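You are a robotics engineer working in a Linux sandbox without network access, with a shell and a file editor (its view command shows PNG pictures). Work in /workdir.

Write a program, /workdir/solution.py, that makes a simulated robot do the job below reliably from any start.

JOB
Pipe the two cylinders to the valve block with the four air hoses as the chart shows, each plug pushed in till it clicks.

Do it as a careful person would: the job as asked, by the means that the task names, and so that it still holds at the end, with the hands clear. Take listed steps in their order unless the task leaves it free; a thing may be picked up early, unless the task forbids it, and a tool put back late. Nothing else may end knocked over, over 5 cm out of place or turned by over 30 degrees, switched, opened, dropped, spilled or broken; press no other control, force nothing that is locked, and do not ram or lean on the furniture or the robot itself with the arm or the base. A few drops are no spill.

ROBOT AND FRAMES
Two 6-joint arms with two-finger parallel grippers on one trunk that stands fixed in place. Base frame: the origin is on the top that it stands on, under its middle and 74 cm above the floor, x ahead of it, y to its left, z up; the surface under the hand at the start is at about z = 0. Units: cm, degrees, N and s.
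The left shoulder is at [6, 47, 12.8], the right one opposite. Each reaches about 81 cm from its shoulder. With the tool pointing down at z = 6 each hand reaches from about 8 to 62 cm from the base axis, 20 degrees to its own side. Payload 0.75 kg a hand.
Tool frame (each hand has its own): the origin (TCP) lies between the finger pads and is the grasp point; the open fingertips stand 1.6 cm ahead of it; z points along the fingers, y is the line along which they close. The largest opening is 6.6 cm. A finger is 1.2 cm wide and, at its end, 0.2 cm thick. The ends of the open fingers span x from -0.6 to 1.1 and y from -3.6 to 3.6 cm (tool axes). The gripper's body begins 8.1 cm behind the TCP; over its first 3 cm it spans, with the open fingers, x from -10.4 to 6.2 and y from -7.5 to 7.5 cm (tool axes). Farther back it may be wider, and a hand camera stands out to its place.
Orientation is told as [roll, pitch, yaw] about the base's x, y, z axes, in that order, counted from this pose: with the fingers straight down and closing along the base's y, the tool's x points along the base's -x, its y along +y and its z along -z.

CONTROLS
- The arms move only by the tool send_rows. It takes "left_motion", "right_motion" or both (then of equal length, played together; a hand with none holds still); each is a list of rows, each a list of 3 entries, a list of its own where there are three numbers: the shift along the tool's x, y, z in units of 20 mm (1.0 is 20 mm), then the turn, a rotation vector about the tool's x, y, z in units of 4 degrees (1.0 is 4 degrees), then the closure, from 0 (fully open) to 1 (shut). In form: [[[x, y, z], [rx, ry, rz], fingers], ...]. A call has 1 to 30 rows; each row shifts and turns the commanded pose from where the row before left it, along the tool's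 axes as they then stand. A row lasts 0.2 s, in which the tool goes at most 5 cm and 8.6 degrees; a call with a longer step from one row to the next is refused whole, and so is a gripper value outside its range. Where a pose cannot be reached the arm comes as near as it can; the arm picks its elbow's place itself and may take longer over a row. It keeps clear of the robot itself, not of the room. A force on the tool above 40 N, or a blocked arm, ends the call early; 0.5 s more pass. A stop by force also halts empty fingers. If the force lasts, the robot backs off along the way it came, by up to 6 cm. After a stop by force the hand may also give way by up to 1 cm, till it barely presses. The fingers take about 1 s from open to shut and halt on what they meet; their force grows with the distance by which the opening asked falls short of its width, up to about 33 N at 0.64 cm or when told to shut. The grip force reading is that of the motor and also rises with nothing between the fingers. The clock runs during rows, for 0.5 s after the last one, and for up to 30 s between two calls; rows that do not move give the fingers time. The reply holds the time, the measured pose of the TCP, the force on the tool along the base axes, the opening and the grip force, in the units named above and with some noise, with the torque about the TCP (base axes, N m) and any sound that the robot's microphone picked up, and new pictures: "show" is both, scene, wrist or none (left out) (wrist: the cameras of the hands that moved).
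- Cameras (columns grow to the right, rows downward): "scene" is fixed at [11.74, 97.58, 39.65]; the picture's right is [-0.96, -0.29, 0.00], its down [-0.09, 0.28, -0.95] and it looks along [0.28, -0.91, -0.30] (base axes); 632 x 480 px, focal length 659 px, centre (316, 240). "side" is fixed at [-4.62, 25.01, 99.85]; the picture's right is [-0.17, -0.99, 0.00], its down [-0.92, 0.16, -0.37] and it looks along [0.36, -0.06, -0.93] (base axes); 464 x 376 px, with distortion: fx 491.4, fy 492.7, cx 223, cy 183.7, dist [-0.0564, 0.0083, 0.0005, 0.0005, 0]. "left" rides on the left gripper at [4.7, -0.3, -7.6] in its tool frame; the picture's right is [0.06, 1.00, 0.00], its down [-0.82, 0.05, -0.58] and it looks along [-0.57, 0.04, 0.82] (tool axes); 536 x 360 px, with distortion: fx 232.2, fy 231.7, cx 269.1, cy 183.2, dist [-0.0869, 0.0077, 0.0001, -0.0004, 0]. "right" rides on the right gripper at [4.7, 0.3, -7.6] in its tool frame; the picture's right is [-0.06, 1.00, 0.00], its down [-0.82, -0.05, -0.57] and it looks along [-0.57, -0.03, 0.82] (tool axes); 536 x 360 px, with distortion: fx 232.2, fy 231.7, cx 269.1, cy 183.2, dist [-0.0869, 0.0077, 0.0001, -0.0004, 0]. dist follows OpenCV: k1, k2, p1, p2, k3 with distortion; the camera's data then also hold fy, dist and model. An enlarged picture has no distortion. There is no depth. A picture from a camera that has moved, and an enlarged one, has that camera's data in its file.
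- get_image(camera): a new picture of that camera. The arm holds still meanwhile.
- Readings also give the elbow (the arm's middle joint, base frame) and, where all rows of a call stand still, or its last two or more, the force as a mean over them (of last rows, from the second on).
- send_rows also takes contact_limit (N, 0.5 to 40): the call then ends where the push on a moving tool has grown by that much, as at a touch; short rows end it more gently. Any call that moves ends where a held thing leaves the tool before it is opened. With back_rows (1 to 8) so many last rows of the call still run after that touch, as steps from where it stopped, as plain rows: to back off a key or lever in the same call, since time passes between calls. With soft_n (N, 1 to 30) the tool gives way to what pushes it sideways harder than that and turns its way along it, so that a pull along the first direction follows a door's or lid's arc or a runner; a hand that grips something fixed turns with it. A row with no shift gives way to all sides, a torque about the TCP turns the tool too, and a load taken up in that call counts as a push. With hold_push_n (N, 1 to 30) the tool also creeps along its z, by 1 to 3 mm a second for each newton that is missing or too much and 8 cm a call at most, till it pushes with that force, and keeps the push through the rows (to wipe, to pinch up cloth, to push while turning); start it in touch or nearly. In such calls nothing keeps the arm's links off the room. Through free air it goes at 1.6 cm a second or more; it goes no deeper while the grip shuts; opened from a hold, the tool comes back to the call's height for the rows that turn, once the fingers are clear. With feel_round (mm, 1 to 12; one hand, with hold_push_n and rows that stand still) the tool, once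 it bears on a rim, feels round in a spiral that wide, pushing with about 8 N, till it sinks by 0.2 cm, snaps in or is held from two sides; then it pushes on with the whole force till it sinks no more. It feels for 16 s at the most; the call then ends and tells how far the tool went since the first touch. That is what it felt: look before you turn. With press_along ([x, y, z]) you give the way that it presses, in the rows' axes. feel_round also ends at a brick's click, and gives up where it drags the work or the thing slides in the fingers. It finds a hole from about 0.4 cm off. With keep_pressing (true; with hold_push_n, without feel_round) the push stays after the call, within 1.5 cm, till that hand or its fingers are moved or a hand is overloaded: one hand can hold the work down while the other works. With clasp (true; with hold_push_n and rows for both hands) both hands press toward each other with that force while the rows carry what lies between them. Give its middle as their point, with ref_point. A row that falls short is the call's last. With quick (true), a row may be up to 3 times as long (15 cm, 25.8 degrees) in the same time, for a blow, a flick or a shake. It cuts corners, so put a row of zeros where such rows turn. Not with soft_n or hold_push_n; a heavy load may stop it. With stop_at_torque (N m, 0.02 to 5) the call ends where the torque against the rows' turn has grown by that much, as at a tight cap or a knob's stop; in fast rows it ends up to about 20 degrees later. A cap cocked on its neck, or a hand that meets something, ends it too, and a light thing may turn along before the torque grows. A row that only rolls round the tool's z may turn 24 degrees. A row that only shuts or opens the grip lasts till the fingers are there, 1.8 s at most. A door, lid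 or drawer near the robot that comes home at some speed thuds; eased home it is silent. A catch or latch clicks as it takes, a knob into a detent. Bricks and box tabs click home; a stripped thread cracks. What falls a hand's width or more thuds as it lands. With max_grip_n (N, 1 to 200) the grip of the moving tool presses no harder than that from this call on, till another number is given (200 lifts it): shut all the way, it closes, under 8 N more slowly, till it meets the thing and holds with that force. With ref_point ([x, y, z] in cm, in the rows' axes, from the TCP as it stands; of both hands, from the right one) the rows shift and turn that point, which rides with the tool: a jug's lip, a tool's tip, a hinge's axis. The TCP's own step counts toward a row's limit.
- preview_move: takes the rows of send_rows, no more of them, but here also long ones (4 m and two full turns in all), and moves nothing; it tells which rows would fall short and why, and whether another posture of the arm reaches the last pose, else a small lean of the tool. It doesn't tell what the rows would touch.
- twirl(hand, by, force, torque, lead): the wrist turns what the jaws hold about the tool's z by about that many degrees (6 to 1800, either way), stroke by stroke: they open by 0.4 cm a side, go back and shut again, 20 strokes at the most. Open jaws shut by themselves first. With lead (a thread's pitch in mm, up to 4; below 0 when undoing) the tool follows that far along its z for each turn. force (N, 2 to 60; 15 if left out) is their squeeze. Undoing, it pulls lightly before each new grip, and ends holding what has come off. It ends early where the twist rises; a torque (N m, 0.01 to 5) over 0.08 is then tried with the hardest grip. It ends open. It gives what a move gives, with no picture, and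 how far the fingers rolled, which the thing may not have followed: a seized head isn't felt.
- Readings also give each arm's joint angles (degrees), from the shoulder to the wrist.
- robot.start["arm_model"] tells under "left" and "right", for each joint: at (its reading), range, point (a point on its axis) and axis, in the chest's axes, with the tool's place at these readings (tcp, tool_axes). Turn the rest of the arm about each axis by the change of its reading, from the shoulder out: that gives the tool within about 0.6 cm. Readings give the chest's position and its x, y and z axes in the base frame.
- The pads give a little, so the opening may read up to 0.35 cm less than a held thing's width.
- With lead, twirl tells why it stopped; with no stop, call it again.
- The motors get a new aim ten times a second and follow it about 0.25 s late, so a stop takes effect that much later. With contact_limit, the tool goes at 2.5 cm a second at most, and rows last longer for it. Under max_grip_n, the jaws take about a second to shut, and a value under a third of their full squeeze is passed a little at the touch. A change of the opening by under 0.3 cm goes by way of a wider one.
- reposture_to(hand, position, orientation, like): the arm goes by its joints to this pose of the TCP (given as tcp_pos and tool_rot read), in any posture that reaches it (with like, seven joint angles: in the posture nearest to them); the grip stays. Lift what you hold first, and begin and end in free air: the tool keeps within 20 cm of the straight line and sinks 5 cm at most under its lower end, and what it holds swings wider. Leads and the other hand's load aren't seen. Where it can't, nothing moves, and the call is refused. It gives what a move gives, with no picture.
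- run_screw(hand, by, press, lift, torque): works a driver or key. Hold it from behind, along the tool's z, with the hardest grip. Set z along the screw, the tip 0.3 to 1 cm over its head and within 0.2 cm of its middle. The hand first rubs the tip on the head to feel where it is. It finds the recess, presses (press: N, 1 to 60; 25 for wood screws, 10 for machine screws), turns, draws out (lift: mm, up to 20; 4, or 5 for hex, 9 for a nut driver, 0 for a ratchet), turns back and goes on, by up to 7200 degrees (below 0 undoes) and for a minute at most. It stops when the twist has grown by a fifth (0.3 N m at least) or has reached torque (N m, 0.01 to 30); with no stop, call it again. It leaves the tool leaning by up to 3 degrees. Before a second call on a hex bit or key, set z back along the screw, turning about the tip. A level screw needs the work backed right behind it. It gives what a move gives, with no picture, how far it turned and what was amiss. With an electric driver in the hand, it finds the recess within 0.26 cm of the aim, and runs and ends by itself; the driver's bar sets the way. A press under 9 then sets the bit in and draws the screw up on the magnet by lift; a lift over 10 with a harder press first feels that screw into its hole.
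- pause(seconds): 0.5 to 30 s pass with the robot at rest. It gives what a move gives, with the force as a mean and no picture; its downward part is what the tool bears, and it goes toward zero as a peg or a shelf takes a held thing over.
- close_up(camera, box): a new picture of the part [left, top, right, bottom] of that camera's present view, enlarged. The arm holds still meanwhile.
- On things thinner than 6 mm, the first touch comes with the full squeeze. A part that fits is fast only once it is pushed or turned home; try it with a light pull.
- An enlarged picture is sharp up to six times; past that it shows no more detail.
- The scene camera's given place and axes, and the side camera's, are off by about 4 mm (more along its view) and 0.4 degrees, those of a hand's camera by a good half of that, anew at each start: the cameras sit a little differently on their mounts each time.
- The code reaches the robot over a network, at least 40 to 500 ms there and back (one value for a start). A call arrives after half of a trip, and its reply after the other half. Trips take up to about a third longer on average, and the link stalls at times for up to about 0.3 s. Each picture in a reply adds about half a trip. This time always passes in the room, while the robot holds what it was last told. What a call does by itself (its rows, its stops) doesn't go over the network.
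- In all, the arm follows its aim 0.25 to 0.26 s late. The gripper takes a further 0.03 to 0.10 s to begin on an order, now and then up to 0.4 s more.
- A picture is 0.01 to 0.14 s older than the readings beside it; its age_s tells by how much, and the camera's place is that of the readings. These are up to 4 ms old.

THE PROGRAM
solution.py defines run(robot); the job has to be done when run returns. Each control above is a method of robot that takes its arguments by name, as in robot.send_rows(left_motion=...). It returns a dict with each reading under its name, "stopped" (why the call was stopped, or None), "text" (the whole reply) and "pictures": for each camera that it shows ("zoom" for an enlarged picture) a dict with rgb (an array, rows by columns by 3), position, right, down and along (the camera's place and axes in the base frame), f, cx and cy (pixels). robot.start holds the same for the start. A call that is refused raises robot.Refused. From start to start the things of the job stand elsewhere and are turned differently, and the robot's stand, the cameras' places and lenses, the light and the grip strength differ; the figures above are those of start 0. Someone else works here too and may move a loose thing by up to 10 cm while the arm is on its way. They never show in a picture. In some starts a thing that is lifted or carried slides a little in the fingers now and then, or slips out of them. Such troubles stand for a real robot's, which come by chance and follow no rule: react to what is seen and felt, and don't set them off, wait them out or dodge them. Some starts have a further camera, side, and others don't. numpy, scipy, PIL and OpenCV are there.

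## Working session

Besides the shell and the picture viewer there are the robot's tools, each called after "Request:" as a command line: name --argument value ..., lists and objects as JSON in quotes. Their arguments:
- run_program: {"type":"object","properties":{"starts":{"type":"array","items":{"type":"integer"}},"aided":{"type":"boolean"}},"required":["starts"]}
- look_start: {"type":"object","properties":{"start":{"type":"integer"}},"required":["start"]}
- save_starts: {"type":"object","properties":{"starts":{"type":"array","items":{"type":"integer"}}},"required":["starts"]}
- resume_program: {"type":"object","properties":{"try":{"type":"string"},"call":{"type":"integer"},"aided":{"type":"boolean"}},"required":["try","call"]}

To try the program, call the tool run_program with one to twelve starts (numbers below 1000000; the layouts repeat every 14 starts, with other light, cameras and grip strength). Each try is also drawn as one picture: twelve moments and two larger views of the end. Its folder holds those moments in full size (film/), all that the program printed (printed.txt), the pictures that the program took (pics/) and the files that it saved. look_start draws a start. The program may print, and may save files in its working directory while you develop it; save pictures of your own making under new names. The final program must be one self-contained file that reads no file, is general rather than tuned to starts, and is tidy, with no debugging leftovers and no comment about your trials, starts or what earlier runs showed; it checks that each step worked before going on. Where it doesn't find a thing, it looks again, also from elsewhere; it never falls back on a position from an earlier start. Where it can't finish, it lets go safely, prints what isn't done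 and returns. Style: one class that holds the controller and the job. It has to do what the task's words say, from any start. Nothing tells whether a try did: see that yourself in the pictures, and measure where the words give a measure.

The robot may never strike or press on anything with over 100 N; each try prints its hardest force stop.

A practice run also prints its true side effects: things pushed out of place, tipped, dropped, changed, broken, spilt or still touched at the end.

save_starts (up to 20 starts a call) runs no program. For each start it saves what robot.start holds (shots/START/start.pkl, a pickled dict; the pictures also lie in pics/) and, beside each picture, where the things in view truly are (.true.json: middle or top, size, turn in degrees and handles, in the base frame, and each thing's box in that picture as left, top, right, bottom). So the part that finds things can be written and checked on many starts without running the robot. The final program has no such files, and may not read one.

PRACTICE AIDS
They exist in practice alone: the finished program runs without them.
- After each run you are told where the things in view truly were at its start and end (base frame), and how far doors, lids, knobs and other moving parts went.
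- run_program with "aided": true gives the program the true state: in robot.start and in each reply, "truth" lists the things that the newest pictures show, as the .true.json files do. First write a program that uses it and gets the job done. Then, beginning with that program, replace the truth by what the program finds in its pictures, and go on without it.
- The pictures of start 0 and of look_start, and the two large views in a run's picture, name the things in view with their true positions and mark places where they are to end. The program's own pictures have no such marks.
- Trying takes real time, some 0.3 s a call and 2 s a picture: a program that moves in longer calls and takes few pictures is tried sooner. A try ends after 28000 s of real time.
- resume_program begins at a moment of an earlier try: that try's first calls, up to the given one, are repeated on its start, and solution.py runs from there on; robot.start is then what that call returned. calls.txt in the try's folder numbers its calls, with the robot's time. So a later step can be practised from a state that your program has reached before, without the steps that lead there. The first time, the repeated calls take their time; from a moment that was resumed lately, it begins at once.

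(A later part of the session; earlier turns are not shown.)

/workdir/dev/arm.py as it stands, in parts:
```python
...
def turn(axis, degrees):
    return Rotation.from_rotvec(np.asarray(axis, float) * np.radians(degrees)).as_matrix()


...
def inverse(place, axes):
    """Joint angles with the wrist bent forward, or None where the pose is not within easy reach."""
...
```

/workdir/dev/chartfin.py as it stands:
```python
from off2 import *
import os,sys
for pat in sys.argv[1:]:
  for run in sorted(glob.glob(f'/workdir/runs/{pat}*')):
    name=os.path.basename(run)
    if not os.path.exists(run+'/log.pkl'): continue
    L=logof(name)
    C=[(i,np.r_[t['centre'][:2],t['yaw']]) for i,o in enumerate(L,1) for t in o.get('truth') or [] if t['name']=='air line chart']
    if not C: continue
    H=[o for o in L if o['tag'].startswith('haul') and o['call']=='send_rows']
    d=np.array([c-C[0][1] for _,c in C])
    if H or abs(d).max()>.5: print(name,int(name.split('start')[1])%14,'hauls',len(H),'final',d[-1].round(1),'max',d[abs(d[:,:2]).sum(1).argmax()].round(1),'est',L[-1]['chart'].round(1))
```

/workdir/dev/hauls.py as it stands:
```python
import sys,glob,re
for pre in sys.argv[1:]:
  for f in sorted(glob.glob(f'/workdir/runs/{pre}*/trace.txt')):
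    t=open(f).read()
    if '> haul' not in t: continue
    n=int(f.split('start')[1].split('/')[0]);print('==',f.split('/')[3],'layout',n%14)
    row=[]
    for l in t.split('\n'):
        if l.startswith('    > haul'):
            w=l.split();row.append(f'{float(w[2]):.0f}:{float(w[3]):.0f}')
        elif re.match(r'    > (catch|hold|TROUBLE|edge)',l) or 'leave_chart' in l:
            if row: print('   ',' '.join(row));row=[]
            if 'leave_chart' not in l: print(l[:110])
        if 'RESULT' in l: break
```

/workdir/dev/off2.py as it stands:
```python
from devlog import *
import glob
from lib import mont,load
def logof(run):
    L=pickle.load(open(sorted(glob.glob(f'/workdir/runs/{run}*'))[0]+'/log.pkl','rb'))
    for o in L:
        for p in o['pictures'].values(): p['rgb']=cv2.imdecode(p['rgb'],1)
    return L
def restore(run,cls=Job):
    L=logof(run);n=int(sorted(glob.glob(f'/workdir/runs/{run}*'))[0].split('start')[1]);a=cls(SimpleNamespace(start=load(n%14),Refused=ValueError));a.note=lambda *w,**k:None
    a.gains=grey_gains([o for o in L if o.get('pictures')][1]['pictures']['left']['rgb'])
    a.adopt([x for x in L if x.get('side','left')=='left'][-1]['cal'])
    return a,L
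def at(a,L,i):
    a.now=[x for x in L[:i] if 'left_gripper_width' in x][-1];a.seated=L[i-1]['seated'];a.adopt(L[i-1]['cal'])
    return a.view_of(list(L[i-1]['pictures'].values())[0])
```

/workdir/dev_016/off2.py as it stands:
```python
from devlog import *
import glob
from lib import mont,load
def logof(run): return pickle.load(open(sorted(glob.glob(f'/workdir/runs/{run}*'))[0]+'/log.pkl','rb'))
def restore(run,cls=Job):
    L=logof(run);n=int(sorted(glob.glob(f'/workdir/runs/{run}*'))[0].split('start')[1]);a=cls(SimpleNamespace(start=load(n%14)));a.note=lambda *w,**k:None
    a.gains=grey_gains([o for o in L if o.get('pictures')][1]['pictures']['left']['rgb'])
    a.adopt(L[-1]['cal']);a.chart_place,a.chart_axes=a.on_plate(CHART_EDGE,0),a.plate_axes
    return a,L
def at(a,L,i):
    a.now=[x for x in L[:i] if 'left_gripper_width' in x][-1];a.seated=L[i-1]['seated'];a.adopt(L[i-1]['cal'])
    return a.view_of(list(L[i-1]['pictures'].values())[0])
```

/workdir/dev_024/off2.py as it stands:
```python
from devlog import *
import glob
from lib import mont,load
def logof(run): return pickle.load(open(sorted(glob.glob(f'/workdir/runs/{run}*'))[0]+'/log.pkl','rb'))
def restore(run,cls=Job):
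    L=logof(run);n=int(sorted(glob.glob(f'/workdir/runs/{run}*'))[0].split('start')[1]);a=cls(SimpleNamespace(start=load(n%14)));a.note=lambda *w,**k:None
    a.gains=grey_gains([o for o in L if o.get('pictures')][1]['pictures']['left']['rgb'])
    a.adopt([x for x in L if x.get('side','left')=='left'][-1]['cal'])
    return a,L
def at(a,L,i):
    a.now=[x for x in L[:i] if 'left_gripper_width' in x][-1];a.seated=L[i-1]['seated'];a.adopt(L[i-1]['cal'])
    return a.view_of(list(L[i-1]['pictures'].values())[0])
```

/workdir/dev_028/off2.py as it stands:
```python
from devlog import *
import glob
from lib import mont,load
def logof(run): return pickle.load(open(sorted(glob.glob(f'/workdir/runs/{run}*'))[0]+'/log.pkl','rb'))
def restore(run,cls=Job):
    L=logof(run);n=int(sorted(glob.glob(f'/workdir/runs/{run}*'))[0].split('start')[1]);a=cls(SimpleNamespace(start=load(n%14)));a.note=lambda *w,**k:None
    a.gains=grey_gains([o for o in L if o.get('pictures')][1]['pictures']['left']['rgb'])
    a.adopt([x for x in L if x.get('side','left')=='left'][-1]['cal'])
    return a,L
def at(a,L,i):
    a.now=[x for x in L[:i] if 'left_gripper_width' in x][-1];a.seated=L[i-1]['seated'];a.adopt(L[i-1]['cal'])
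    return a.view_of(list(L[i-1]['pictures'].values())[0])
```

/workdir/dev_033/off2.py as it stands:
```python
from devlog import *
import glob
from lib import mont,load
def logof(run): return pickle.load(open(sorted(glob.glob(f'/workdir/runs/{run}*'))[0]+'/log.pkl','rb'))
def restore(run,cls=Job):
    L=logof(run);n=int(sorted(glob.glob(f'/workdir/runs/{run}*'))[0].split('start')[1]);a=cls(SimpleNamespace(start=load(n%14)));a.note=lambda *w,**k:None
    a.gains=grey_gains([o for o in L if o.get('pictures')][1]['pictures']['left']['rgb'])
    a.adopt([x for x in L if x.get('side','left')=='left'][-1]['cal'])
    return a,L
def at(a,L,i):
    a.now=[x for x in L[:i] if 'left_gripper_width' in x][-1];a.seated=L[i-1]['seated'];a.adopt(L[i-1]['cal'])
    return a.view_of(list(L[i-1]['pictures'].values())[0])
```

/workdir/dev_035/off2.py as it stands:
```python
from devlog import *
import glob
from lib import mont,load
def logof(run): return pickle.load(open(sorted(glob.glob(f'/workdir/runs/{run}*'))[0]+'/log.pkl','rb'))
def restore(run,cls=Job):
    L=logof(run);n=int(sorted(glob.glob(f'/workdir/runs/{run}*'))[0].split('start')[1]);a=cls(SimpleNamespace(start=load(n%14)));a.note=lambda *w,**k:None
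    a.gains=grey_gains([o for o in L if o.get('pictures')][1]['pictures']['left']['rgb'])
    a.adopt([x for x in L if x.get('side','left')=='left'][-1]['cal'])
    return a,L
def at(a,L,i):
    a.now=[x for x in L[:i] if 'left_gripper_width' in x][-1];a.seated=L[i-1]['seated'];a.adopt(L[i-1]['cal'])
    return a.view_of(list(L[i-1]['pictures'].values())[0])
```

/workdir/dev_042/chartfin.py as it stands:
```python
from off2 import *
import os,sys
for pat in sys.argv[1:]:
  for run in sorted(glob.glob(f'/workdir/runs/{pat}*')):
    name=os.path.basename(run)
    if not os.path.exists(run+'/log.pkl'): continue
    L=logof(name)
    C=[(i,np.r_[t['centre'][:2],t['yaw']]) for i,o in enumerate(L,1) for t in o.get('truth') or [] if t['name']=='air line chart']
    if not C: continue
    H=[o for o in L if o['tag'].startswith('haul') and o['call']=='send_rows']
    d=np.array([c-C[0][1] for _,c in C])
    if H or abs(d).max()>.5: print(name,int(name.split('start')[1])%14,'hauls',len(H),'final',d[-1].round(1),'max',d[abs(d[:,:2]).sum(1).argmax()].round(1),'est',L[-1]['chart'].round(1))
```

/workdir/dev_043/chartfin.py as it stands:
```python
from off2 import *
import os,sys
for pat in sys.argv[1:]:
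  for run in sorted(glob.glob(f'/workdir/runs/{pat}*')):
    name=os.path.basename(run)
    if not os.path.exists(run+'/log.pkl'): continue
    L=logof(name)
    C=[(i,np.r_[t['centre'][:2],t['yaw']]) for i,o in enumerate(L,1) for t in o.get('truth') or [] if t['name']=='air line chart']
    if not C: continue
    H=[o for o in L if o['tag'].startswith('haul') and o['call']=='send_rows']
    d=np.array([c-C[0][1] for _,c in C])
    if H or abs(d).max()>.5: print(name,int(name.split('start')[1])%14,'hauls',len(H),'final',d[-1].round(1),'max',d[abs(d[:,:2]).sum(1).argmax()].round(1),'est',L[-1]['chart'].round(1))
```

```bash
cd /workdir/runs; awk '/hold_chart/,0' 045_start108/trace.txt | grep -v "^[0-9]* haul<draw_out.*w 0.[0-9]* *$" | sed -e "s/('[a-z]*', array([^)]*), [0-9]*)//" | cut -c1-170 | head -120
```

```text
34 hold_chart<draw_out 61.3 [ 25.37 -27.07  17.29] F [-5.4, -3.3, 1.3] w 6.61 R  
35 hold_chart<draw_out 63.4 [ 29.61 -26.9    9.05] F [-7.4, -1.8, 1.6] w 6.61 R  
36 hold_chart<draw_out 65.6 [ 30.37 -17.7    8.98] F [-9.8, -4.3, 2.8] w 6.61 R  
37 hold_chart<draw_out 67.3 [ 30.   -17.04   9.61] F [3.5, 1.9, 3.1] w 0.33 R  
38 lead<hold_chart 68.3 [ 30.01 -17.04   9.61] F [3.1, 1.5, 4.2] w 0.33 R  
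    > haul 0.0 -0.1 0.21 0.33 [ 30.01 -17.04   9.61] [3.1 1.5 4.2] [ 3.98  3.29  0.95  0.08 -0.14  2.24]
    > haul 1.8 4.1 0.21 0.33 [ 30.02 -17.05   9.61] [2.9 0.2 3.7] [ 3.97  3.26  0.96  0.15 -0.15  2.29]
41 PIC shot<haul  [([64.7, 15.5, 13.3], -88.0)] 
    > haul 3.4 5.6 0.21 0.33 [ 30.02 -17.05   9.6 ] [-0.3 -0.3  4. ] [ 3.97  3.25  0.93  0.24 -0.16  2.21]
    > haul 4.8 7.6 0.21 0.32 [ 29.58 -16.51   9.6 ] [-1.3  1.   3.4] [ 4.54  3.34  0.75  0.32 -0.11  2.19]
    > haul 6.3 9.2 0.21 0.29 [ 28.87 -15.68   9.59] [-0.7  4.   4. ] [ 5.43  3.5   0.4   0.46 -0.06  1.96]
    > haul 7.8 10.8 0.21 0.29 [ 28.25 -14.91   9.6 ] [-1.7  5.1  4.3] [ 6.21  3.21  0.97  0.32 -0.12  2.27]
46 PIC shot<haul  [([62.1, 18.3, 13.3], -88.0)] 
    > haul 9.2 12.8 0.21 0.3 [ 27.64 -14.23   9.58] [-1.9  7.9  3.3] [ 6.94  3.31  0.72  0.41 -0.12  2.1 ]
    > haul 10.7 13.6 0.21 0.26 [ 27.15 -13.71   9.64] [-2.1  7.9  4.1] [ 7.53  3.53  0.36  0.59 -0.06  1.89]
    > haul 12.1 16.0 0.21 0.26 [ 26.55 -13.01   9.7 ] [-2.4 10.1  3.8] [ 8.27  3.37  0.69  0.66 -0.09  2.09]
    > haul 13.3 17.6 0.21 0.26 [ 26.27 -12.7    9.75] [-3.7 11.1  4.8] [ 8.61  3.27  0.89  0.78 -0.14  2.21]
51 PIC shot<haul  [([60.3, 20.0, 14.1], -88.0)] 
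    > haul 14.2 17.8 0.21 0.26 [ 25.93 -12.35   9.79] [-4.5 11.8  4.7] [ 9.    3.34  0.77  0.86 -0.16  2.13]
    > haul 15.2 19.3 0.21 0.26 [ 25.73 -12.15   9.82] [-4.1 12.4  5.1] [ 9.23  3.42  0.69  0.88 -0.14  2.01]
    > haul 15.9 19.6 0.21 0.26 [ 25.6  -11.99   9.84] [-2.9 13.1  5.6] [ 9.39  3.34  0.89  0.8  -0.15  2.16]
    > haul 17.3 18.4 0.21 0.27 [ 25.28 -11.7    9.88] [-4.1 11.9  5.9] [ 9.72  3.41  0.78  0.85 -0.22  2.1 ]
56 PIC shot<haul  [([59.5, 20.6, 14.4], -87.0)] 
    > haul 18.4 15.9 0.21 0.26 [ 25.25 -11.68   9.88] [-2.  14.7  4.6] [ 9.73  3.35  0.95  0.69 -0.29  2.17]
    > haul 19.8 19.8 0.21 0.26 [ 25.12 -11.52   9.87] [-2.3 14.3  4.6] [ 9.91  3.36  0.94  0.66 -0.21  2.2 ]
    > haul 20.2 21.0 0.21 0.25 [ 25.09 -11.5    9.88] [-2.5 14.3  4.9] [ 9.95  3.44  0.8   0.7  -0.19  2.12]
    > haul 21.1 19.5 0.21 0.26 [ 24.75 -11.19   9.89] [-2.5 14.4  6.8] [10.3   3.49  0.68  0.79 -0.24  2.02]
61 PIC shot<haul  [([58.8, 21.1, 14.5], -87.0)] 
    > haul 22.5 17.4 0.21 0.27 [ 24.74 -11.18   9.89] [-2.9 14.   5.8] [10.3   3.37  0.93  0.68 -0.32  2.18]
    > haul 23.4 17.9 0.21 0.27 [ 24.72 -11.16   9.89] [-3.2 15.8  4.4] [10.34  3.53  0.64  0.74 -0.21  1.94]
    > haul 25.0 16.9 0.21 0.26 [ 24.73 -11.16   9.86] [-3.  14.9  4.4] [10.33  3.46  0.76  0.64 -0.21  2.03]
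    > haul 26.2 18.2 0.21 0.26 [ 24.84 -11.27   9.85] [-4.3 13.5  4.7] [10.2   3.43  0.83  0.54 -0.23  2.12]
66 PIC shot<haul  [([59.2, 21.1, 14.4], -88.0)] 
    > haul 26.9 20.8 0.21 0.26 [ 24.78 -11.18   9.87] [-4.4 16.   5.4] [10.3   3.47  0.8   0.58 -0.13  2.11]
    > haul 28.3 17.7 0.21 0.26 [ 24.77 -11.18   9.88] [-3.8 13.6  4.5] [10.31  3.52  0.71  0.6  -0.13  2.07]
    > haul 29.0 18.2 0.17 0.26 [ 24.67 -11.08   9.88] [-2.8 16.   4.3] [10.43  3.52  0.68  0.69 -0.12  1.99]
69 haul<draw_out 101.0 [15.35 46.85  3.4 ] F [0.0, -1.0, 0.3] w 0.17  stopped in row 2 (left hand): the arm was blocked; the commanded pose is now the measured  
70 lead<relax 102.0 [ 24.18 -10.64   9.79] F [-1.1, 0.6, -1.5] w 0.28 R  
71 leave_chart<draw_out 104.8 [ 26.04 -12.65   9.66] F [0.6, 11.8, 3.9] w 0.28 R  
72 leave_chart<draw_out 106.5 [ 31.01 -18.37   9.35] F [-6.8, -3.0, 3.1] w 6.59 R  
73 leave_chart<draw_out 108.5 [ 29.69 -27.33   7.84] F [8.5, 2.6, -4.4] w 6.59 R  
74 leave_chart<draw_out 110.1 [ 25.21 -27.01  18.35] F [7.6, 1.9, -2.1] w 6.59 R  
75 rest<leave_chart 114.7 [ -6.9  -55.11  25.73] F [3.0, 0.3, 1.7] w 6.59 R  
    > TROUBLE stopped in row 2 (left hand): the arm was blocked; the commanded pose is now the measured one
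At 115 s: stopped in row 2 (left hand): the arm was blocked; the commanded pose is now the measured one
76 lead<relax 115.6 [15.37 46.54  3.33] F [1.0, 0.4, -0.1] w 0.17   
77 free_hose<free_hoses 116.8 [15.31 46.55  3.36] F [-1.2, -0.3, 0.4] w 1.99   
78 free_hose<free_hoses 118.1 [15.3  46.54 10.98] F [0.2, 0.6, -2.1] w 1.99   
79 look_for_catch<free_hose 121.9 [19.55  6.12 20.71] F [-6.2, 3.0, -2.7] w 6.62   
80 PIC look_for_catch<free_hose  [([62.0, 22.0, 13.3], -84.0)] 
    > traced [24.5  0.6  5. ] 10.2
    > traced [24.3  2.4  5.7] 12.8
    > catch 1.14 [-0.16 19.92  0.3 ]
    > hold [18.98 37.18  0.3 ] [ 0.03  1.   -0.  ] 0.0
81 take_hose<draw_out 126.8 [18.55 35.96  8.42] F [1.0, -0.6, 1.2] w 1.33   
82 take_hose<draw_out 128.5 [18.73 36.57  3.85] F [0.6, 0.7, 1.8] w 1.33   
83 creep<set_down 129.5 [19.03 36.54  2.69] F [-3.6, 0.5, 0.7] w 1.33   
84 set_down<take_hose 130.4 [19.08 36.54  2.09] F [-3.7, 0.3, 1.4] w 1.33   
85 set_down<take_hose 131.4 [19.07 36.62  1.4 ] F [-3.9, 0.6, 0.8] w 1.33   
86 set_down<take_hose 132.3 [19.05 36.65  1.39] F [3.2, 0.1, 1.5] w 1.34   
    > down [ 0.06  0.08 -0.09]
87 take_hose<draw_out 133.5 [19.05 36.65  1.39] F [-0.3, 0.6, 1.4] w 0.21   
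88 lead<relax 134.4 [19.04 36.64  1.37] F [-3.4, 0.1, 0.0] w 0.21   
89 take_hose<draw_out 135.4 [19.11 36.66  2.56] F [0.4, -0.2, -3.0] w 0.21   
90 tow<take_hose 137.0 [16.93 32.83  3.81] F [-0.1, 0.7, -2.9] w 0.21   
91 hold_chart<draw_out 141.6 [ 27.   -23.76  16.72] F [-7.6, -3.4, 1.0] w 6.59 R  
92 hold_chart<draw_out 143.5 [ 31.22 -24.07   9.29] F [-9.0, -3.6, 1.6] w 6.59 R  
93 hold_chart<draw_out 144.5 [ 31.23 -24.08   9.28] F [-4.8, -2.2, 2.3] w 6.59 R  
94 hold_chart<draw_out 146.2 [ 31.26 -24.05   8.96] F [-9.4, -2.3, 1.9] w 0.0 R  
95 lead<relax 147.2 [ 31.38 -24.12   9.19] F [-7.3, -2.2, 2.4] w 0.0 R  
96 leave_chart<draw_out 148.1 [ 31.39 -24.01   8.7 ] F [5.4, 2.3, -1.1] w 0.0 R  
97 leave_chart<draw_out 150.3 [ 31.34 -23.99   8.64] F [4.7, 2.3, -1.4] w 6.57 R  
98 leave_chart<draw_out 151.3 [ 31.19 -23.99   8.65] F [-6.9, -1.7, 0.2] w 6.57 R  
99 leave_chart<draw_out 152.8 [ 27.21 -24.21  17.77] F [10.0, 2.9, -1.4] w 6.57 R  
100 rest<leave_chart 157.7 [ -7.13 -55.25  25.49] F [2.8, 1.1, 2.4] w 6.57 R  
    > TROUBLE the chart could not be held
At 158 s: the chart could not be held
101 lead<relax 158.6 [17.06 32.67  4.1 ] F [0.9, 0.1, -0.8] w 0.21   
102 free_hose<free_hoses 159.8 [17.06 32.6   4.09] F [0.0, 0.4, -0.6] w 2.02   
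103 free_hose<free_hoses 161.1 [17.22 32.69 12.12] F [0.3, 0.2, -2.9] w 2.02   
104 look_for_catch<free_hose 164.7 [18.15  5.83 20.92] F [-6.2, 3.2, -3.4] w 6.59   
105 PIC look_for_catch<free_hose  [([62.0, 22.1, 13.3], -85.0)] 
    > traced [24.05  4.8   5.6 ] 9.7
    > traced [23.9   6.35  5.6 ] 12.2
    > catch 1.02 [-0.32 15.92  0.3 ]
    > hold [17.71 36.86  0.3 ] [-0.07  1.   -0.  ] 0.0
106 take_hose<draw_out 169.4 [17.34 35.66  8.55] F [0.4, 0.5, 2.3] w 1.34   
107 take_hose<draw_out 171.2 [17.76 36.14  3.7 ] F [1.0, 0.1, 2.6] w 1.34   
108 creep<set_down 172.2 [18.01 36.16  2.74] F [-4.5, -0.5, -0.5] w 1.34   
109 creep<set_down 173.1 [17.82 36.26  2.61] F [5.2, -1.2, -1.4] w 1.34   
110 set_down<take_hose 174.1 [17.81 36.28  2.22] F [-3.4, 0.0, 0.5] w 1.34   
111 set_down<take_hose 175.0 [17.78 36.29  1.4 ] F [-3.3, 1.0, 0.7] w 1.34   
112 set_down<take_hose 176.0 [17.88 36.28  1.38] F [-3.9, -0.1, 0.8] w 1.34   
    > down [ 0.1   0.03 -0.11]
113 take_hose<draw_out 177.1 [17.86 36.23  1.37] F [-1.9, 0.6, 0.8] w 0.04   
114 lead<relax 178.1 [18.05 36.26  1.39] F [1.8, -0.2, -0.6] w 0.04   
115 take_hose<draw_out 179.0 [17.85 36.33  2.62] F [0.4, 0.6, -3.6] w 0.04   
    > TROUBLE the hose could not be taken
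At 179 s: the hose could not be taken
116 lead<relax 180.0 [17.9  36.45  2.66] F [3.3, -0.3, 0.3] w 0.04   
117 free_hose<free_hoses 181.1 [17.92 36.45  2.66] F [2.5, -0.7, 0.2] w 2.04   
118 free_hose<free_hoses 182.4 [17.92 36.59 10.29] F [0.5, -0.7, -3.0] w 2.04   
119 look_for_catch<free_hose 186.4 [17.92  6.13 21.16] F [-6.2, 3.9, -2.3] w 6.59   
120 PIC look_for_catch<free_hose  [([62.0, 22.1, 13.3], -85.0)] 
    > traced [23.9  6.4  5.4] 11.8
    > traced [23.9  6.4  5.4] 11.8
    > catch 1.05 [-0.24 15.76  0.3 ]
    > hold [18.44 37.07  0.3 ] [-0.05  1.   -0.  ] 0.0
121 take_hose<draw_out 191.3 [18.12 35.8   8.59] F [-0.1, 0.2, 2.2] w 1.31   
122 take_hose<draw_out 193.1 [18.41 36.59  3.89] F [-0.3, 0.1, 1.4] w 1.31   
123 creep<set_down 194.1 [18.61 36.53  2.78] F [-3.7, -0.5, 0.8] w 1.31   
124 set_down<take_hose 195.0 [18.58 36.39  2.05] F [-4.2, 1.1, 0.3] w 1.31   
125 set_down<take_hose 196.0 [18.47 36.38  1.4 ] F [-3.3, 0.6, 1.2] w 1.31   
126 set_down<take_hose 196.9 [18.51 36.39  1.43] F [-4.6, -0.2, 0.9] w 1.31   
    > down [ 0.01 -0.07 -0.06]
127 take_hose<draw_out 198.1 [18.58 36.39  1.45] F [-2.1, -0.3, 1.9] w 0.08   
128 lead<relax 199.0 [18.59 36.42  1.47] F [-3.6, -0.1, -0.6] w 0.08   
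129 take_hose<draw_out 200.0 [18.93 36.29  2.55] F [-0.5, -0.1, -3.5] w 0.07   
    > TROUBLE the hose could not be taken
At 200 s: the hose could not be taken
```

```bash
cd /workdir/dev; python hauls.py 045; python chartfin.py 045; for s in 52 80; do grep "> haul" ../runs/045_start$s/trace.txt | awk 'NR%4==1'; echo; done
```

```text
== 045_start103 layout 5
    > edge blue 0.84 4.05131890687928 -26.40331910321801
    > catch 1.15 [ -0.16 -18.96   0.3 ]
    > hold [23.9  -3.63  0.3 ] [ 0.07  1.   -0.  ] 3.822
    0:6 2:10 3:15 4:18 5:18 6:20 7:18 9:14 12:6 14:6 16:5
    > catch 1.03 [ -0.4  -15.12   0.3 ]
    > hold [24.6  -3.41  0.3 ] [0.87 0.5  0.  ] 3.822
    0:0 2:10 4:-9 6:-10 8:10 10:8 12:7 14:8
    > catch 1.13 [-0.16 -2.    0.3 ]
    > hold [14.44 -8.7   0.3 ] [-0.77  0.64  0.  ] 1.9680000000000002
    0:-3 2:-9 4:11 6:-9 8:11 10:-10 12:12 14:-9 16:-7 18:11 20:10 22:9 24:7 26:6 28:6
    > catch 0.96 [-0.16 -0.96  0.3 ]
    > TROUBLE the hose could not be taken
    > catch 0.98 [-0.16 -0.88  0.3 ]
== 045_start108 layout 10
    > edge red 1.2 1.9915805685388894 25.99033991206525
    > catch 1.1 [-0.16  7.36  0.3 ]
    > hold [22.87 -8.27  0.3 ] [ 0.04 -1.   -0.  ] 1.518
    0:-0 2:4 3:6 5:8 6:9 8:11 9:13 11:14 12:16 13:18 14:18 15:19 16:20 17:18 18:16 20:20 20:21 21:20 22:17 23:18 25:17 26:18 27:21 28:18 29:18
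    > TROUBLE stopped in row 2 (left hand): the arm was blocked; the commanded pose is now the measured one
    > catch 1.14 [-0.16 19.92  0.3 ]
    > hold [18.98 37.18  0.3 ] [ 0.03  1.   -0.  ] 0.0
    > TROUBLE the chart could not be held
    > catch 1.02 [-0.32 15.92  0.3 ]
    > hold [17.71 36.86  0.3 ] [-0.07  1.   -0.  ] 0.0
    > TROUBLE the hose could not be taken
    > catch 1.05 [-0.24 15.76  0.3 ]
    > hold [18.44 37.07  0.3 ] [-0.05  1.   -0.  ] 0.0
    > TROUBLE the hose could not be taken
    > catch 1.09 [-0.16 15.92  0.3 ]
== 045_start52 layout 10
    > edge red 1.2 1.8207952926244502 26.062948284661893
    > catch 1.09 [-0.16  7.2   0.3 ]
    > hold [22.79 -8.24  0.3 ] [ 0.05 -1.   -0.  ] 1.5261303479918047
    0:-0 2:4 3:6 4:12 6:12 7:14 8:16 10:16 11:18 12:19 13:20 14:19 15:14 16:21 17:17 18:20 19:20 21:19 22:15 22:21 23:20 24:22 24:22 25:20 27:15 28:17 28:21 29:20 31:19 32:17 38:0 40:1 42:0
== 045_start66 layout 10
    > edge red 1.19 1.9608898207819456 25.97732080325694
    > catch 1.09 [-0.16  7.28  0.3 ]
    > hold [22.77 -8.16  0.3 ] [ 0.03 -1.    0.  ] 1.6820653406370203
    0:-0 2:3 4:5 4:10 5:12 7:13 8:16 10:18 11:19 12:17 13:18 14:19 14:18 15:20 16:20 17:18 18:15 20:20 20:21 22:17 23:18 24:20 24:22 25:20 26:22 26:19 28:17 28:21 35:-1 37:1 38:2
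== 045_start80 layout 10
    > edge red 1.19 1.8644253492215175 25.952689796399977
    > catch 1.11 [-0.16  7.44  0.3 ]
    > hold [22.8  -8.23  0.3 ] [ 0.07 -1.    0.  ] 1.2876901565261034
    0:-0 2:4 3:6 4:10 6:10 7:14 9:14 10:15 12:17 13:18 14:19 15:20 15:20 17:18 18:16 19:19 20:21 21:19 22:21 23:15 25:13 27:16 27:21 28:20 29:20 30:18 32:17 32:20 33:21 34:21 39:0 41:2 43:2
045_start103 5 hauls 31 final [1.7 0.6 1. ] max [1.6 1.7 2. ] est [26.8  0.4  1.3]
045_start108 10 hauls 25 final [-1.2  7.1  5. ] max [-4.6  6.9  2. ] est [23.9  6.2  5.6]
045_start52 10 hauls 32 final [ 1.5  0.8 -2. ] max [-4.1  5.2  5. ] est [26.6  1.  -1.6]
045_start66 10 hauls 30 final [ 1.5  0.8 -2. ] max [-4.   4.9  6. ] est [26.6  1.1 -1.5]
045_start80 10 hauls 32 final [ 1.7  0.8 -1. ] max [-4.3  5.6  5. ] est [26.7  1.  -1.2]
    > haul 0.0 -0.4 0.14 0.3 [ 29.92 -17.12   9.32] [8.1 8.2 8.9] [ 3.77  3.66 -1.04  1.75 -0.19  0.1 ]
    > haul 5.6 11.5 0.14 0.32 [ 29.46 -16.58   9.34] [3.  7.5 8. ] [ 4.35  3.83 -1.37  1.87 -0.15  0.01]
    > haul 11.1 17.5 0.16 0.33 [ 27.36 -14.11   9.33] [ 0.9 12.7  8.7] [ 6.97  3.9  -1.49  1.89 -0.04  0.05]
    > haul 15.2 13.6 0.17 0.29 [ 26.59 -13.32   9.44] [-1.6 14.   9.3] [ 7.83  4.02 -1.59  1.96 -0.18  0.04]
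    > haul 19.0 20.1 0.17 0.3 [ 26.32 -13.01   9.5 ] [-0.3 14.7  9.1] [ 8.18  4.08 -1.62  2.03 -0.14  0.02]
    > haul 22.7 19.9 0.17 0.28 [ 26.05 -12.72   9.5 ] [-0.9 16.1  8.5] [ 8.49  4.08 -1.6   1.94 -0.11 -0.01]
    > haul 26.9 15.4 0.17 0.34 [ 25.59 -12.27   9.47] [-0.9 15.   8.3] [ 9.    4.16 -1.78  1.94 -0.12 -0.09]
    > haul 30.8 18.7 0.18 0.34 [ 25.48 -12.16   9.47] [-3.4 14.4  8.9] [ 9.11  4.07 -1.59  1.85 -0.18  0.03]
    > haul 42.0 0.5 0.18 0.3 [ 30.07 -17.57   9.28] [-3.7  0.8 10.3] [ 3.33  4.09 -1.81  1.52 -0.47 -0.06]

    > haul 0.0 -0.3 0.19 0.32 [ 30.07 -17.31   9.67] [8.8 7.5 8.9] [ 3.8   3.19  0.43  1.35 -0.37  1.25]
    > haul 5.6 9.9 0.19 0.32 [ 29.42 -16.55   9.67] [4.6 7.2 7.4] [ 4.58  3.2   0.36  1.41 -0.5   1.28]
    > haul 11.5 16.8 0.19 0.27 [ 27.24 -14.07   9.68] [ 1.7 12.9  7.3] [ 7.21  3.25  0.27  1.41 -0.56  1.35]
    > haul 15.3 20.0 0.19 0.27 [ 26.58 -13.32   9.79] [-5.2 12.5  8.4] [ 8.03  3.32  0.29  1.5  -0.54  1.37]
    > haul 19.8 20.7 0.19 0.33 [ 26.17 -12.92   9.83] [-5.2 13.  10. ] [ 8.45  3.27  0.47  1.35 -0.68  1.46]
    > haul 24.6 13.2 0.19 0.3 [ 25.79 -12.53   9.85] [-3.5 11.8  7.7] [ 8.88  3.23  0.62  1.19 -0.72  1.54]
    > haul 28.8 20.2 0.19 0.31 [ 25.53 -12.27   9.85] [-4.9 13.4  8.9] [ 9.16  3.25  0.59  1.2  -0.74  1.53]
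    > haul 32.8 21.3 0.19 0.34 [ 25.5  -12.2    9.83] [-2.9 14.6  8.3] [ 9.24  3.22  0.65  1.14 -0.66  1.58]
    > haul 43.4 1.5 0.18 0.31 [ 30.24 -17.79   9.62] [-2.6 -1.4  8.3] [ 3.29  3.34  0.17  0.97 -0.85  1.37]
```

```bash
cd /workdir/dev; cat > cmderr.py <<'E'
from off2 import *
import sys
def rd(o,h): return np.array(o[h+'_tcp_pos']),Rotation.from_euler('xyz',o[h+'_tool_rot'],degrees=True).as_matrix()@FINGERS_DOWN
for run in sys.argv[2:]:
    a,L=restore(run);print(run)
    arms={'left':a,'right':a.other};cmd={};prev=None
    for i,o in enumerate(L,1):
        if o['call']!='send_rows': continue
        for h in arms:
            rows=o['args'].get(h+'_motion',[])
            if prev is None: cmd[h]=rd(o,h);continue
            p,R=cmd[h]
            for d,r,g in rows: p=p+R@d*2;R=R@turn(r,4)
            cmd[h]=p,R
        prev=o
        if re.search(sys.argv[1],o['tag']) if (re:=__import__('re')) else 0:
            print(i,o['tag'][:12],*[f"{h[0]} {np.linalg.norm(cmd[h][0]-rd(o,h)[0]):.1f} {(arms[h].inverse(*cmd[h])-arms[h].inverse(*rd(o,h))).round(1)} F{np.round(o[h+'_ft_force'])}" for h in arms],(o['stopped'] or '')[:50])
        if o['stopped']: cmd={h:rd(o,h) for h in arms}
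E
python cmderr.py 'haul|hold_chart|leave|rest|relax' 045_start108 | head -48; python cmderr.py 'haul' 045_start80 | tail -12;  python - <<'E'
from off2 import *
L=logof('045_start108');print(L[68]['text'])
E
```

```text
045_start108
31 lead<relax l 0.5 [ 0.  -0.6  0.4  0.6 -0.3 -0.4] F[-3.  3.  0.] r 0.3 [-0.1  0.5 -0.6  0.   0.  -0.1] F[0. 1. 0.] 
34 hold_chart<d l 0.3 [-0.2  0.1  0.1 -0.2  0.2 -0.3] F[1. 0. 1.] r 0.6 [-0.2  0.1 -0.8 -0.5 -0.6  0.6] F[-5. -3.  1.] 
35 hold_chart<d l 0.3 [-0.2  0.1  0.1 -0.3  0.1 -0.3] F[ 0. -1.  1.] r 0.6 [ 0.3  0.3 -1.  -0.4  0.2  0.6] F[-7. -2.  2.] 
36 hold_chart<d l 0.2 [-0.2  0.1  0.1 -0.3  0.2 -0.3] F[ 0. -2.  1.] r 0.7 [ 0.2  1.2 -3.2  0.6 -0.2 -1.5] F[-10.  -4.   3.] 
37 hold_chart<d l 0.2 [-0.2  0.   0.  -0.2  0.2 -0.3] F[-0. -0.  1.] r 1.1 [ 0.8  1.  -2.   0.6 -0.4  0.8] F[4. 2. 3.] 
38 lead<hold_ch l 0.2 [-0.2  0.   0.  -0.2  0.2 -0.3] F[-0.  0.  1.] r 6.5 [ 4.3  4.2 -2.6  0.8 -0.4  0.3] F[3. 2. 4.] 
39 haul<draw_ou l 1.0 [-0.6 -1.2  0.2 -0.4  0.  -0.5] F[ 7. -3. -1.] r 6.5 [ 4.3  4.2 -2.6  0.9 -0.4  0.4] F[3. 0. 4.] 
40 haul<draw_ou l 1.3 [-1.  -1.4  0.5 -0.5 -0.1 -0.5] F[ 7. -4. -1.] r 6.5 [ 4.3  4.2 -2.7  1.  -0.4  0.3] F[-0. -0.  4.] 
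42 haul<draw_ou l 1.7 [-1.8 -1.3  0.7 -0.6 -0.  -0.3] F[ 7. -6. -2.] r 7.1 [ 4.9  4.3 -2.8  1.  -0.4  0.3] F[-1.  1.  3.] 
43 haul<draw_ou l 2.2 [-2.3 -1.3  0.6 -1.   0.1 -0.2] F[ 8. -8. -2.] r 8.1 [ 5.8  4.5 -3.2  1.2 -0.3  0.1] F[-1.  4.  4.] 
44 haul<draw_ou l 2.6 [-2.9 -0.9  0.3 -1.1  0.5 -0.2] F[ 8. -9. -3.] r 9.0 [ 6.6  4.2 -2.6  1.  -0.4  0.4] F[-2.  5.  4.] 
45 haul<draw_ou l 3.2 [-3.8 -0.8  0.2 -1.4  0.4 -0.5] F[  8. -11.  -3.] r 9.8 [ 7.3  4.3 -2.9  1.1 -0.4  0.2] F[-2.  8.  3.] 
47 haul<draw_ou l 3.6 [-4.  -1.1  0.9 -1.9  0.4 -0.2] F[  8. -12.  -3.] r 10.5 [ 7.9  4.5 -3.2  1.3 -0.3 -0. ] F[-2.  8.  4.] 
48 haul<draw_ou l 4.1 [-4.6 -1.1  1.2 -2.3  0.2  0.2] F[  9. -14.  -3.] r 11.4 [ 8.6  4.3 -2.9  1.4 -0.4  0.2] F[-2. 10.  4.] 
49 haul<draw_ou l 4.6 [-5.4 -1.   0.9 -2.4  0.7  0.1] F[  8. -16.  -3.] r 11.8 [ 9.   4.2 -2.7  1.5 -0.4  0.3] F[-4. 11.  5.] 
50 haul<draw_ou l 5.0 [-6.  -0.9  0.8 -2.4  1.  -0.1] F[  9. -16.  -2.] r 12.3 [ 9.4  4.3 -2.8  1.6 -0.4  0.2] F[-4. 12.  5.] 
52 haul<draw_ou l 5.3 [-6.4 -1.1  1.1 -2.6  0.4 -0.1] F[ 10. -18.  -2.] r 12.5 [ 9.6  4.4 -2.9  1.6 -0.4  0.1] F[-4. 12.  5.] 
53 haul<draw_ou l 5.5 [-6.5 -0.9  0.9 -2.9  0.8 -0. ] F[  9. -18.  -1.] r 12.8 [ 9.7  4.3 -2.7  1.5 -0.4  0.3] F[-3. 13.  6.] 
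54 haul<draw_ou l 4.6 [-5.7 -0.7  0.9 -2.7  0.9  0.3] F[ 10. -17.  -3.] r 13.2 [10.1  4.4 -2.8  1.6 -0.5  0.2] F[-4. 12.  6.] 
55 haul<draw_ou l 5.0 [-6.1  0.5 -0.3 -2.5  1.2 -0.4] F[ -1. -16.   0.] r 13.2 [10.1  4.3 -2.6  1.4 -0.5  0.3] F[-2. 15.  5.] 
57 haul<draw_ou l 5.5 [-6.6 -1.   0.4 -2.7  1.  -0.1] F[  8. -19.  -3.] r 13.4 [10.3  4.3 -2.7  1.4 -0.5  0.3] F[-2. 14.  5.] 
58 haul<draw_ou l 5.9 [-7.  -1.2  0.8 -3.1  0.8  0.1] F[  8. -20.  -2.] r 13.4 [10.3  4.4 -2.8  1.4 -0.4  0.2] F[-2. 14.  5.] 
59 haul<draw_ou l 5.0 [-6.2 -0.8  0.8 -3.   0.9  0.5] F[ 10. -18.  -2.] r 13.9 [10.7  4.4 -2.9  1.5 -0.5  0.1] F[-2. 14.  7.] 
60 haul<draw_ou l 4.6 [-6.  -0.8  0.5 -2.5  0.9 -0.4] F[  9. -16.  -2.] r 13.9 [10.7  4.3 -2.7  1.4 -0.6  0.3] F[-3. 14.  6.] 
62 haul<draw_ou l 5.4 [-6.9  0.4 -0.5 -2.5  1.  -0.2] F[  0. -18.  -0.] r 13.9 [10.7  4.5 -3.   1.5 -0.5  0. ] F[-3. 16.  4.] 
63 haul<draw_ou l 5.1 [-6.3  0.3 -0.3 -2.8  0.7 -0.1] F[ -0. -17.   0.] r 13.9 [10.7  4.4 -2.8  1.4 -0.5  0.1] F[-3. 15.  4.] 
64 haul<draw_ou l 5.6 [-6.7 -1.   0.3 -3.1  0.5 -0.2] F[  9. -17.  -2.] r 13.7 [10.6  4.4 -2.8  1.3 -0.5  0.2] F[-4. 14.  5.] 
65 haul<draw_ou l 6.0 [-7.2 -0.8  0.2 -3.5  0.7  0.1] F[  9. -20.  -2.] r 13.9 [10.7  4.4 -2.8  1.3 -0.4  0.2] F[-4. 16.  5.] 
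67 haul<draw_ou l 5.2 [-6.3  0.3  0.1 -3.   0.8  0.6] F[  4. -17.   0.] r 13.9 [10.7  4.5 -2.9  1.3 -0.4  0.2] F[-4. 14.  4.] 
68 haul<draw_ou l 6.0 [-7.3 -0.7  0.  -3.2  0.8 -0.1] F[  8. -17.  -2.] r 14.0 [10.8  4.5 -2.9  1.4 -0.4  0.1] F[-3. 16.  4.] 
69 haul<draw_ou l 6.8 [-8.3 -0.8 -0.2 -3.3  1.2 -0.6] F[ 0. -1.  0.] r 14.6 [11.3  4.5 -2.8  1.  -0.4  1. ] F[-1. -1. -2.] stopped in row 2 (left hand): the arm was blocked;
70 lead<relax l 0.1 [-0.2 -0.   0.  -0.  -0.  -0. ] F[-0. -1.  0.] r 0.0 [ 0.   0.1 -0.2  0.   0.1 -0.1] F[-1.  1. -2.] 
71 leave_chart< l 1.8 [-2.2 -0.   0.  -0.9  0.1 -0. ] F[ 3. -6. -1.] r 7.0 [ 5.5  1.1 -1.   1.5 -0.6  0.2] F[ 1. 12.  4.] 
72 leave_chart< l 0.3 [-0.3 -0.1  0.1 -0.5  0.1 -0. ] F[ 0. -2.  0.] r 1.0 [-0.5  0.7 -0.5  0.8 -0.3 -0.9] F[-7. -3.  3.] 
73 leave_chart< l 0.3 [-0.3  0.  -0.  -0.4  0.2  0. ] F[ 1. -1.  0.] r 1.3 [-0.4 -1.5  0.2  1.3 -0.2 -1.2] F[ 8.  3. -4.] 
74 leave_chart< l 0.3 [-0.3  0.  -0.  -0.4  0.2  0. ] F[ 2. -0. -0.] r 1.1 [-0.7 -0.8 -0.7  1.2 -0.6 -1.7] F[ 8.  2. -2.] 
75 rest<leave_c l 0.3 [-0.3  0.  -0.1 -0.3  0.1 -0. ] F[ 1. -2. -1.] r 0.5 [-1.7  1.9 -2.1  1.2  2.  -0.7] F[3. 0. 2.] 
76 lead<relax l 0.0 [-0.   0.  -0.1 -0.   0.1 -0.3] F[ 1.  0. -0.] r 0.6 [-1.7  2.  -2.2  1.1  2.  -0.8] F[3. 1. 2.] 
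88 lead<relax l 0.3 [ 0.   0.1 -0.5  0.  -0.  -0.1] F[-3.  0.  0.] r 0.8 [-1.5  2.2 -2.4  1.   1.9 -0.7] F[1. 1. 0.] 
91 hold_chart<d l 0.7 [ 0.3 -0.7 -0.3  0.3 -0.   0.1] F[ 1.  1. -1.] r 0.7 [-0.5  1.2 -1.8  0.6 -0.3 -1.1] F[-8. -3.  1.] 
92 hold_chart<d l 0.7 [ 0.3 -0.6 -0.4  0.4  0.   0.1] F[ 1.  1. -2.] r 0.8 [-0.3  3.1 -5.4  1.5  0.1 -3.2] F[-9. -4.  2.] 
93 hold_chart<d l 0.7 [ 0.3 -0.6 -0.3  0.4 -0.   0.1] F[ 1. -0. -1.] r 9.4 [ -8.7  12.3 -23.9   4.2  -8.  -13.3] F[-5. -2.  2.] 
94 hold_chart<d l 0.6 [ 0.3 -0.6 -0.3  0.3 -0.   0.2] F[ 0.  0. -2.] r 9.4 [ -8.7  11.7 -23.3   4.1  -8.  -13. ] F[-9. -2.  2.] 
95 lead<relax l 0.6 [ 0.3 -0.6 -0.3  0.3 -0.   0.1] F[ 0.  0. -2.] r 9.4 [ -8.7  11.5 -22.7   4.2  -8.  -12.9] F[-7. -2.  2.] 
96 leave_chart< l 0.6 [ 0.3 -0.6 -0.3  0.3 -0.   0.1] F[ 1.  0. -1.] r 18.1 [-16.4  11.7 -23.3   3.7 -14.7 -13. ] F[ 5.  2. -1.] 
97 leave_chart< l 0.6 [ 0.3 -0.6 -0.2  0.3 -0.1  0.1] F[ 1.  0. -1.] r 18.1 [-16.3  11.8 -23.6   3.8 -14.7 -13.1] F[ 5.  2. -1.] 
98 leave_chart< l 0.6 [ 0.3 -0.6 -0.2  0.3 -0.1  0.1] F[-0.  1. -2.] r 17.9 [-16.1  11.4 -23.4   3.7 -14.1 -12.9] F[-7. -2.  0.] 
66 haul<draw_ou l 4.5 [-5.6  0.2  0.5 -2.4  0.3 -0.3] F[  3. -16.   1.] r 11.9 [ 9.1  4.  -2.8  1.6 -0.8 -0.6] F[-4. 12.  8.] 
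67 haul<draw_ou l 5.9 [-7.2 -1.   0.6 -3.   0.4  0.1] F[  9. -19.  -3.] r 11.9 [ 9.1  4.  -2.9  1.7 -0.8 -0.6] F[-4. 15.  8.] 
69 haul<draw_ou l 5.9 [-7.1 -1.   0.5 -3.2  0.9  0.4] F[  8. -19.  -3.] r 11.9 [ 9.1  4.  -2.9  1.6 -0.8 -0.6] F[-4. 14.  8.] 
70 haul<draw_ou l 5.5 [-6.9 -1.   0.8 -3.3  0.5  0.1] F[ 11. -18.  -4.] r 12.3 [ 9.4  4.  -2.8  1.6 -0.9 -0.5] F[-5. 13.  9.] 
71 haul<draw_ou l 4.6 [-5.8 -0.9  0.6 -2.7  0.4  0.2] F[  9. -16.  -3.] r 12.3 [ 9.4  4.  -2.9  1.7 -0.9 -0.6] F[-3. 15.  8.] 
72 haul<draw_ou l 5.0 [-6.1  0.3 -0.4 -2.6  0.5  0.1] F[  0. -18.  -0.] r 12.3 [ 9.4  3.9 -2.7  1.6 -0.9 -0.5] F[-4. 14.  8.] 
74 haul<draw_ou l 5.7 [-6.9  0.1 -0.3 -3.   0.5  0.2] F[  1. -20.   1.] r 12.3 [ 9.4  3.9 -2.7  1.6 -0.9 -0.5] F[-3. 14.  9.] 
75 haul<draw_ou l 6.3 [-7.4 -1.1  0.3 -3.3  0.4  0.2] F[  8. -20.  -2.] r 12.4 [ 9.4  3.9 -2.7  1.6 -0.8 -0.5] F[-3. 15.  8.] 
76 haul<draw_ou l 5.8 [-7.1 -1.4  1.  -3.6  0.2  0.9] F[ 10. -19.  -2.] r 12.6 [ 9.6  4.  -2.9  1.7 -0.9 -0.6] F[-5. 15.  8.] 
77 haul<draw_ou l 0.8 [-0.2 -1.4  0.9 -1.2 -0.4  0.5] F[ 5.  1. -2.] r 5.6 [ 3.5  4.1 -3.2  1.4 -1.  -0.8] F[-4. -1.  9.] 
79 haul<draw_ou l 0.5 [-0.4  0.1 -0.2 -0.7 -0.3  0. ] F[-3. -3. -0.] r 5.6 [ 3.5  4.1 -3.2  1.4 -1.  -0.7] F[-3. -1.  9.] 
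80 haul<draw_ou l 0.5 [-0.3  0.3 -0.6 -0.4  0.1 -0.2] F[-3. -2.  0.] r 5.6 [ 3.5  4.1 -3.2  1.4 -1.  -0.7] F[-3. -1.  8.] 
time: 101.0
left_tcp_pos: [43.12, 61.91, 3.53]
left_tool_rot: [-5.4, 29.2, -80.3]
left_ft_force: [0.0, -1.0, 0.3]
left_wrist_torque: [0.0, -0.12, -0.11]
left_gripper_width: 0.17
left_gripper_force: 33.4
left_joint angles: [-7.9, 21.8, 0.0, 104.0, -32.1, 65.2, -70.3]
left_elbow: [22.13, 49.28, 38.63]
right_tcp_pos: [54.96, 5.14, 9.81]
right_tool_rot: [91.9, -57.5, 0.5]
right_ft_force: [-1.3, -0.6, -1.6]
right_wrist_torque: [-0.24, 0.16, -0.01]
right_gripper_width: 0.26
right_gripper_force: 33.5
right_joint angles: [32.9, 70.3, 0.0, 34.9, 99.9, 60.7, -75.6]
right_elbow: [31.5, -30.68, 17.22]
left joints allow a turn about the tool's z of: [100.0, -240.0]
chest position: [-0.01, 0.01, 12.8]
chest axes: [[1.0, 0.0, -0.0001], [0.0, 1.0, 0.0], [0.0001, 0.0, 1.0]]
stops so far: 1
stopped in row 2 (left hand): the arm was blocked; the commanded pose is now the measured one
```

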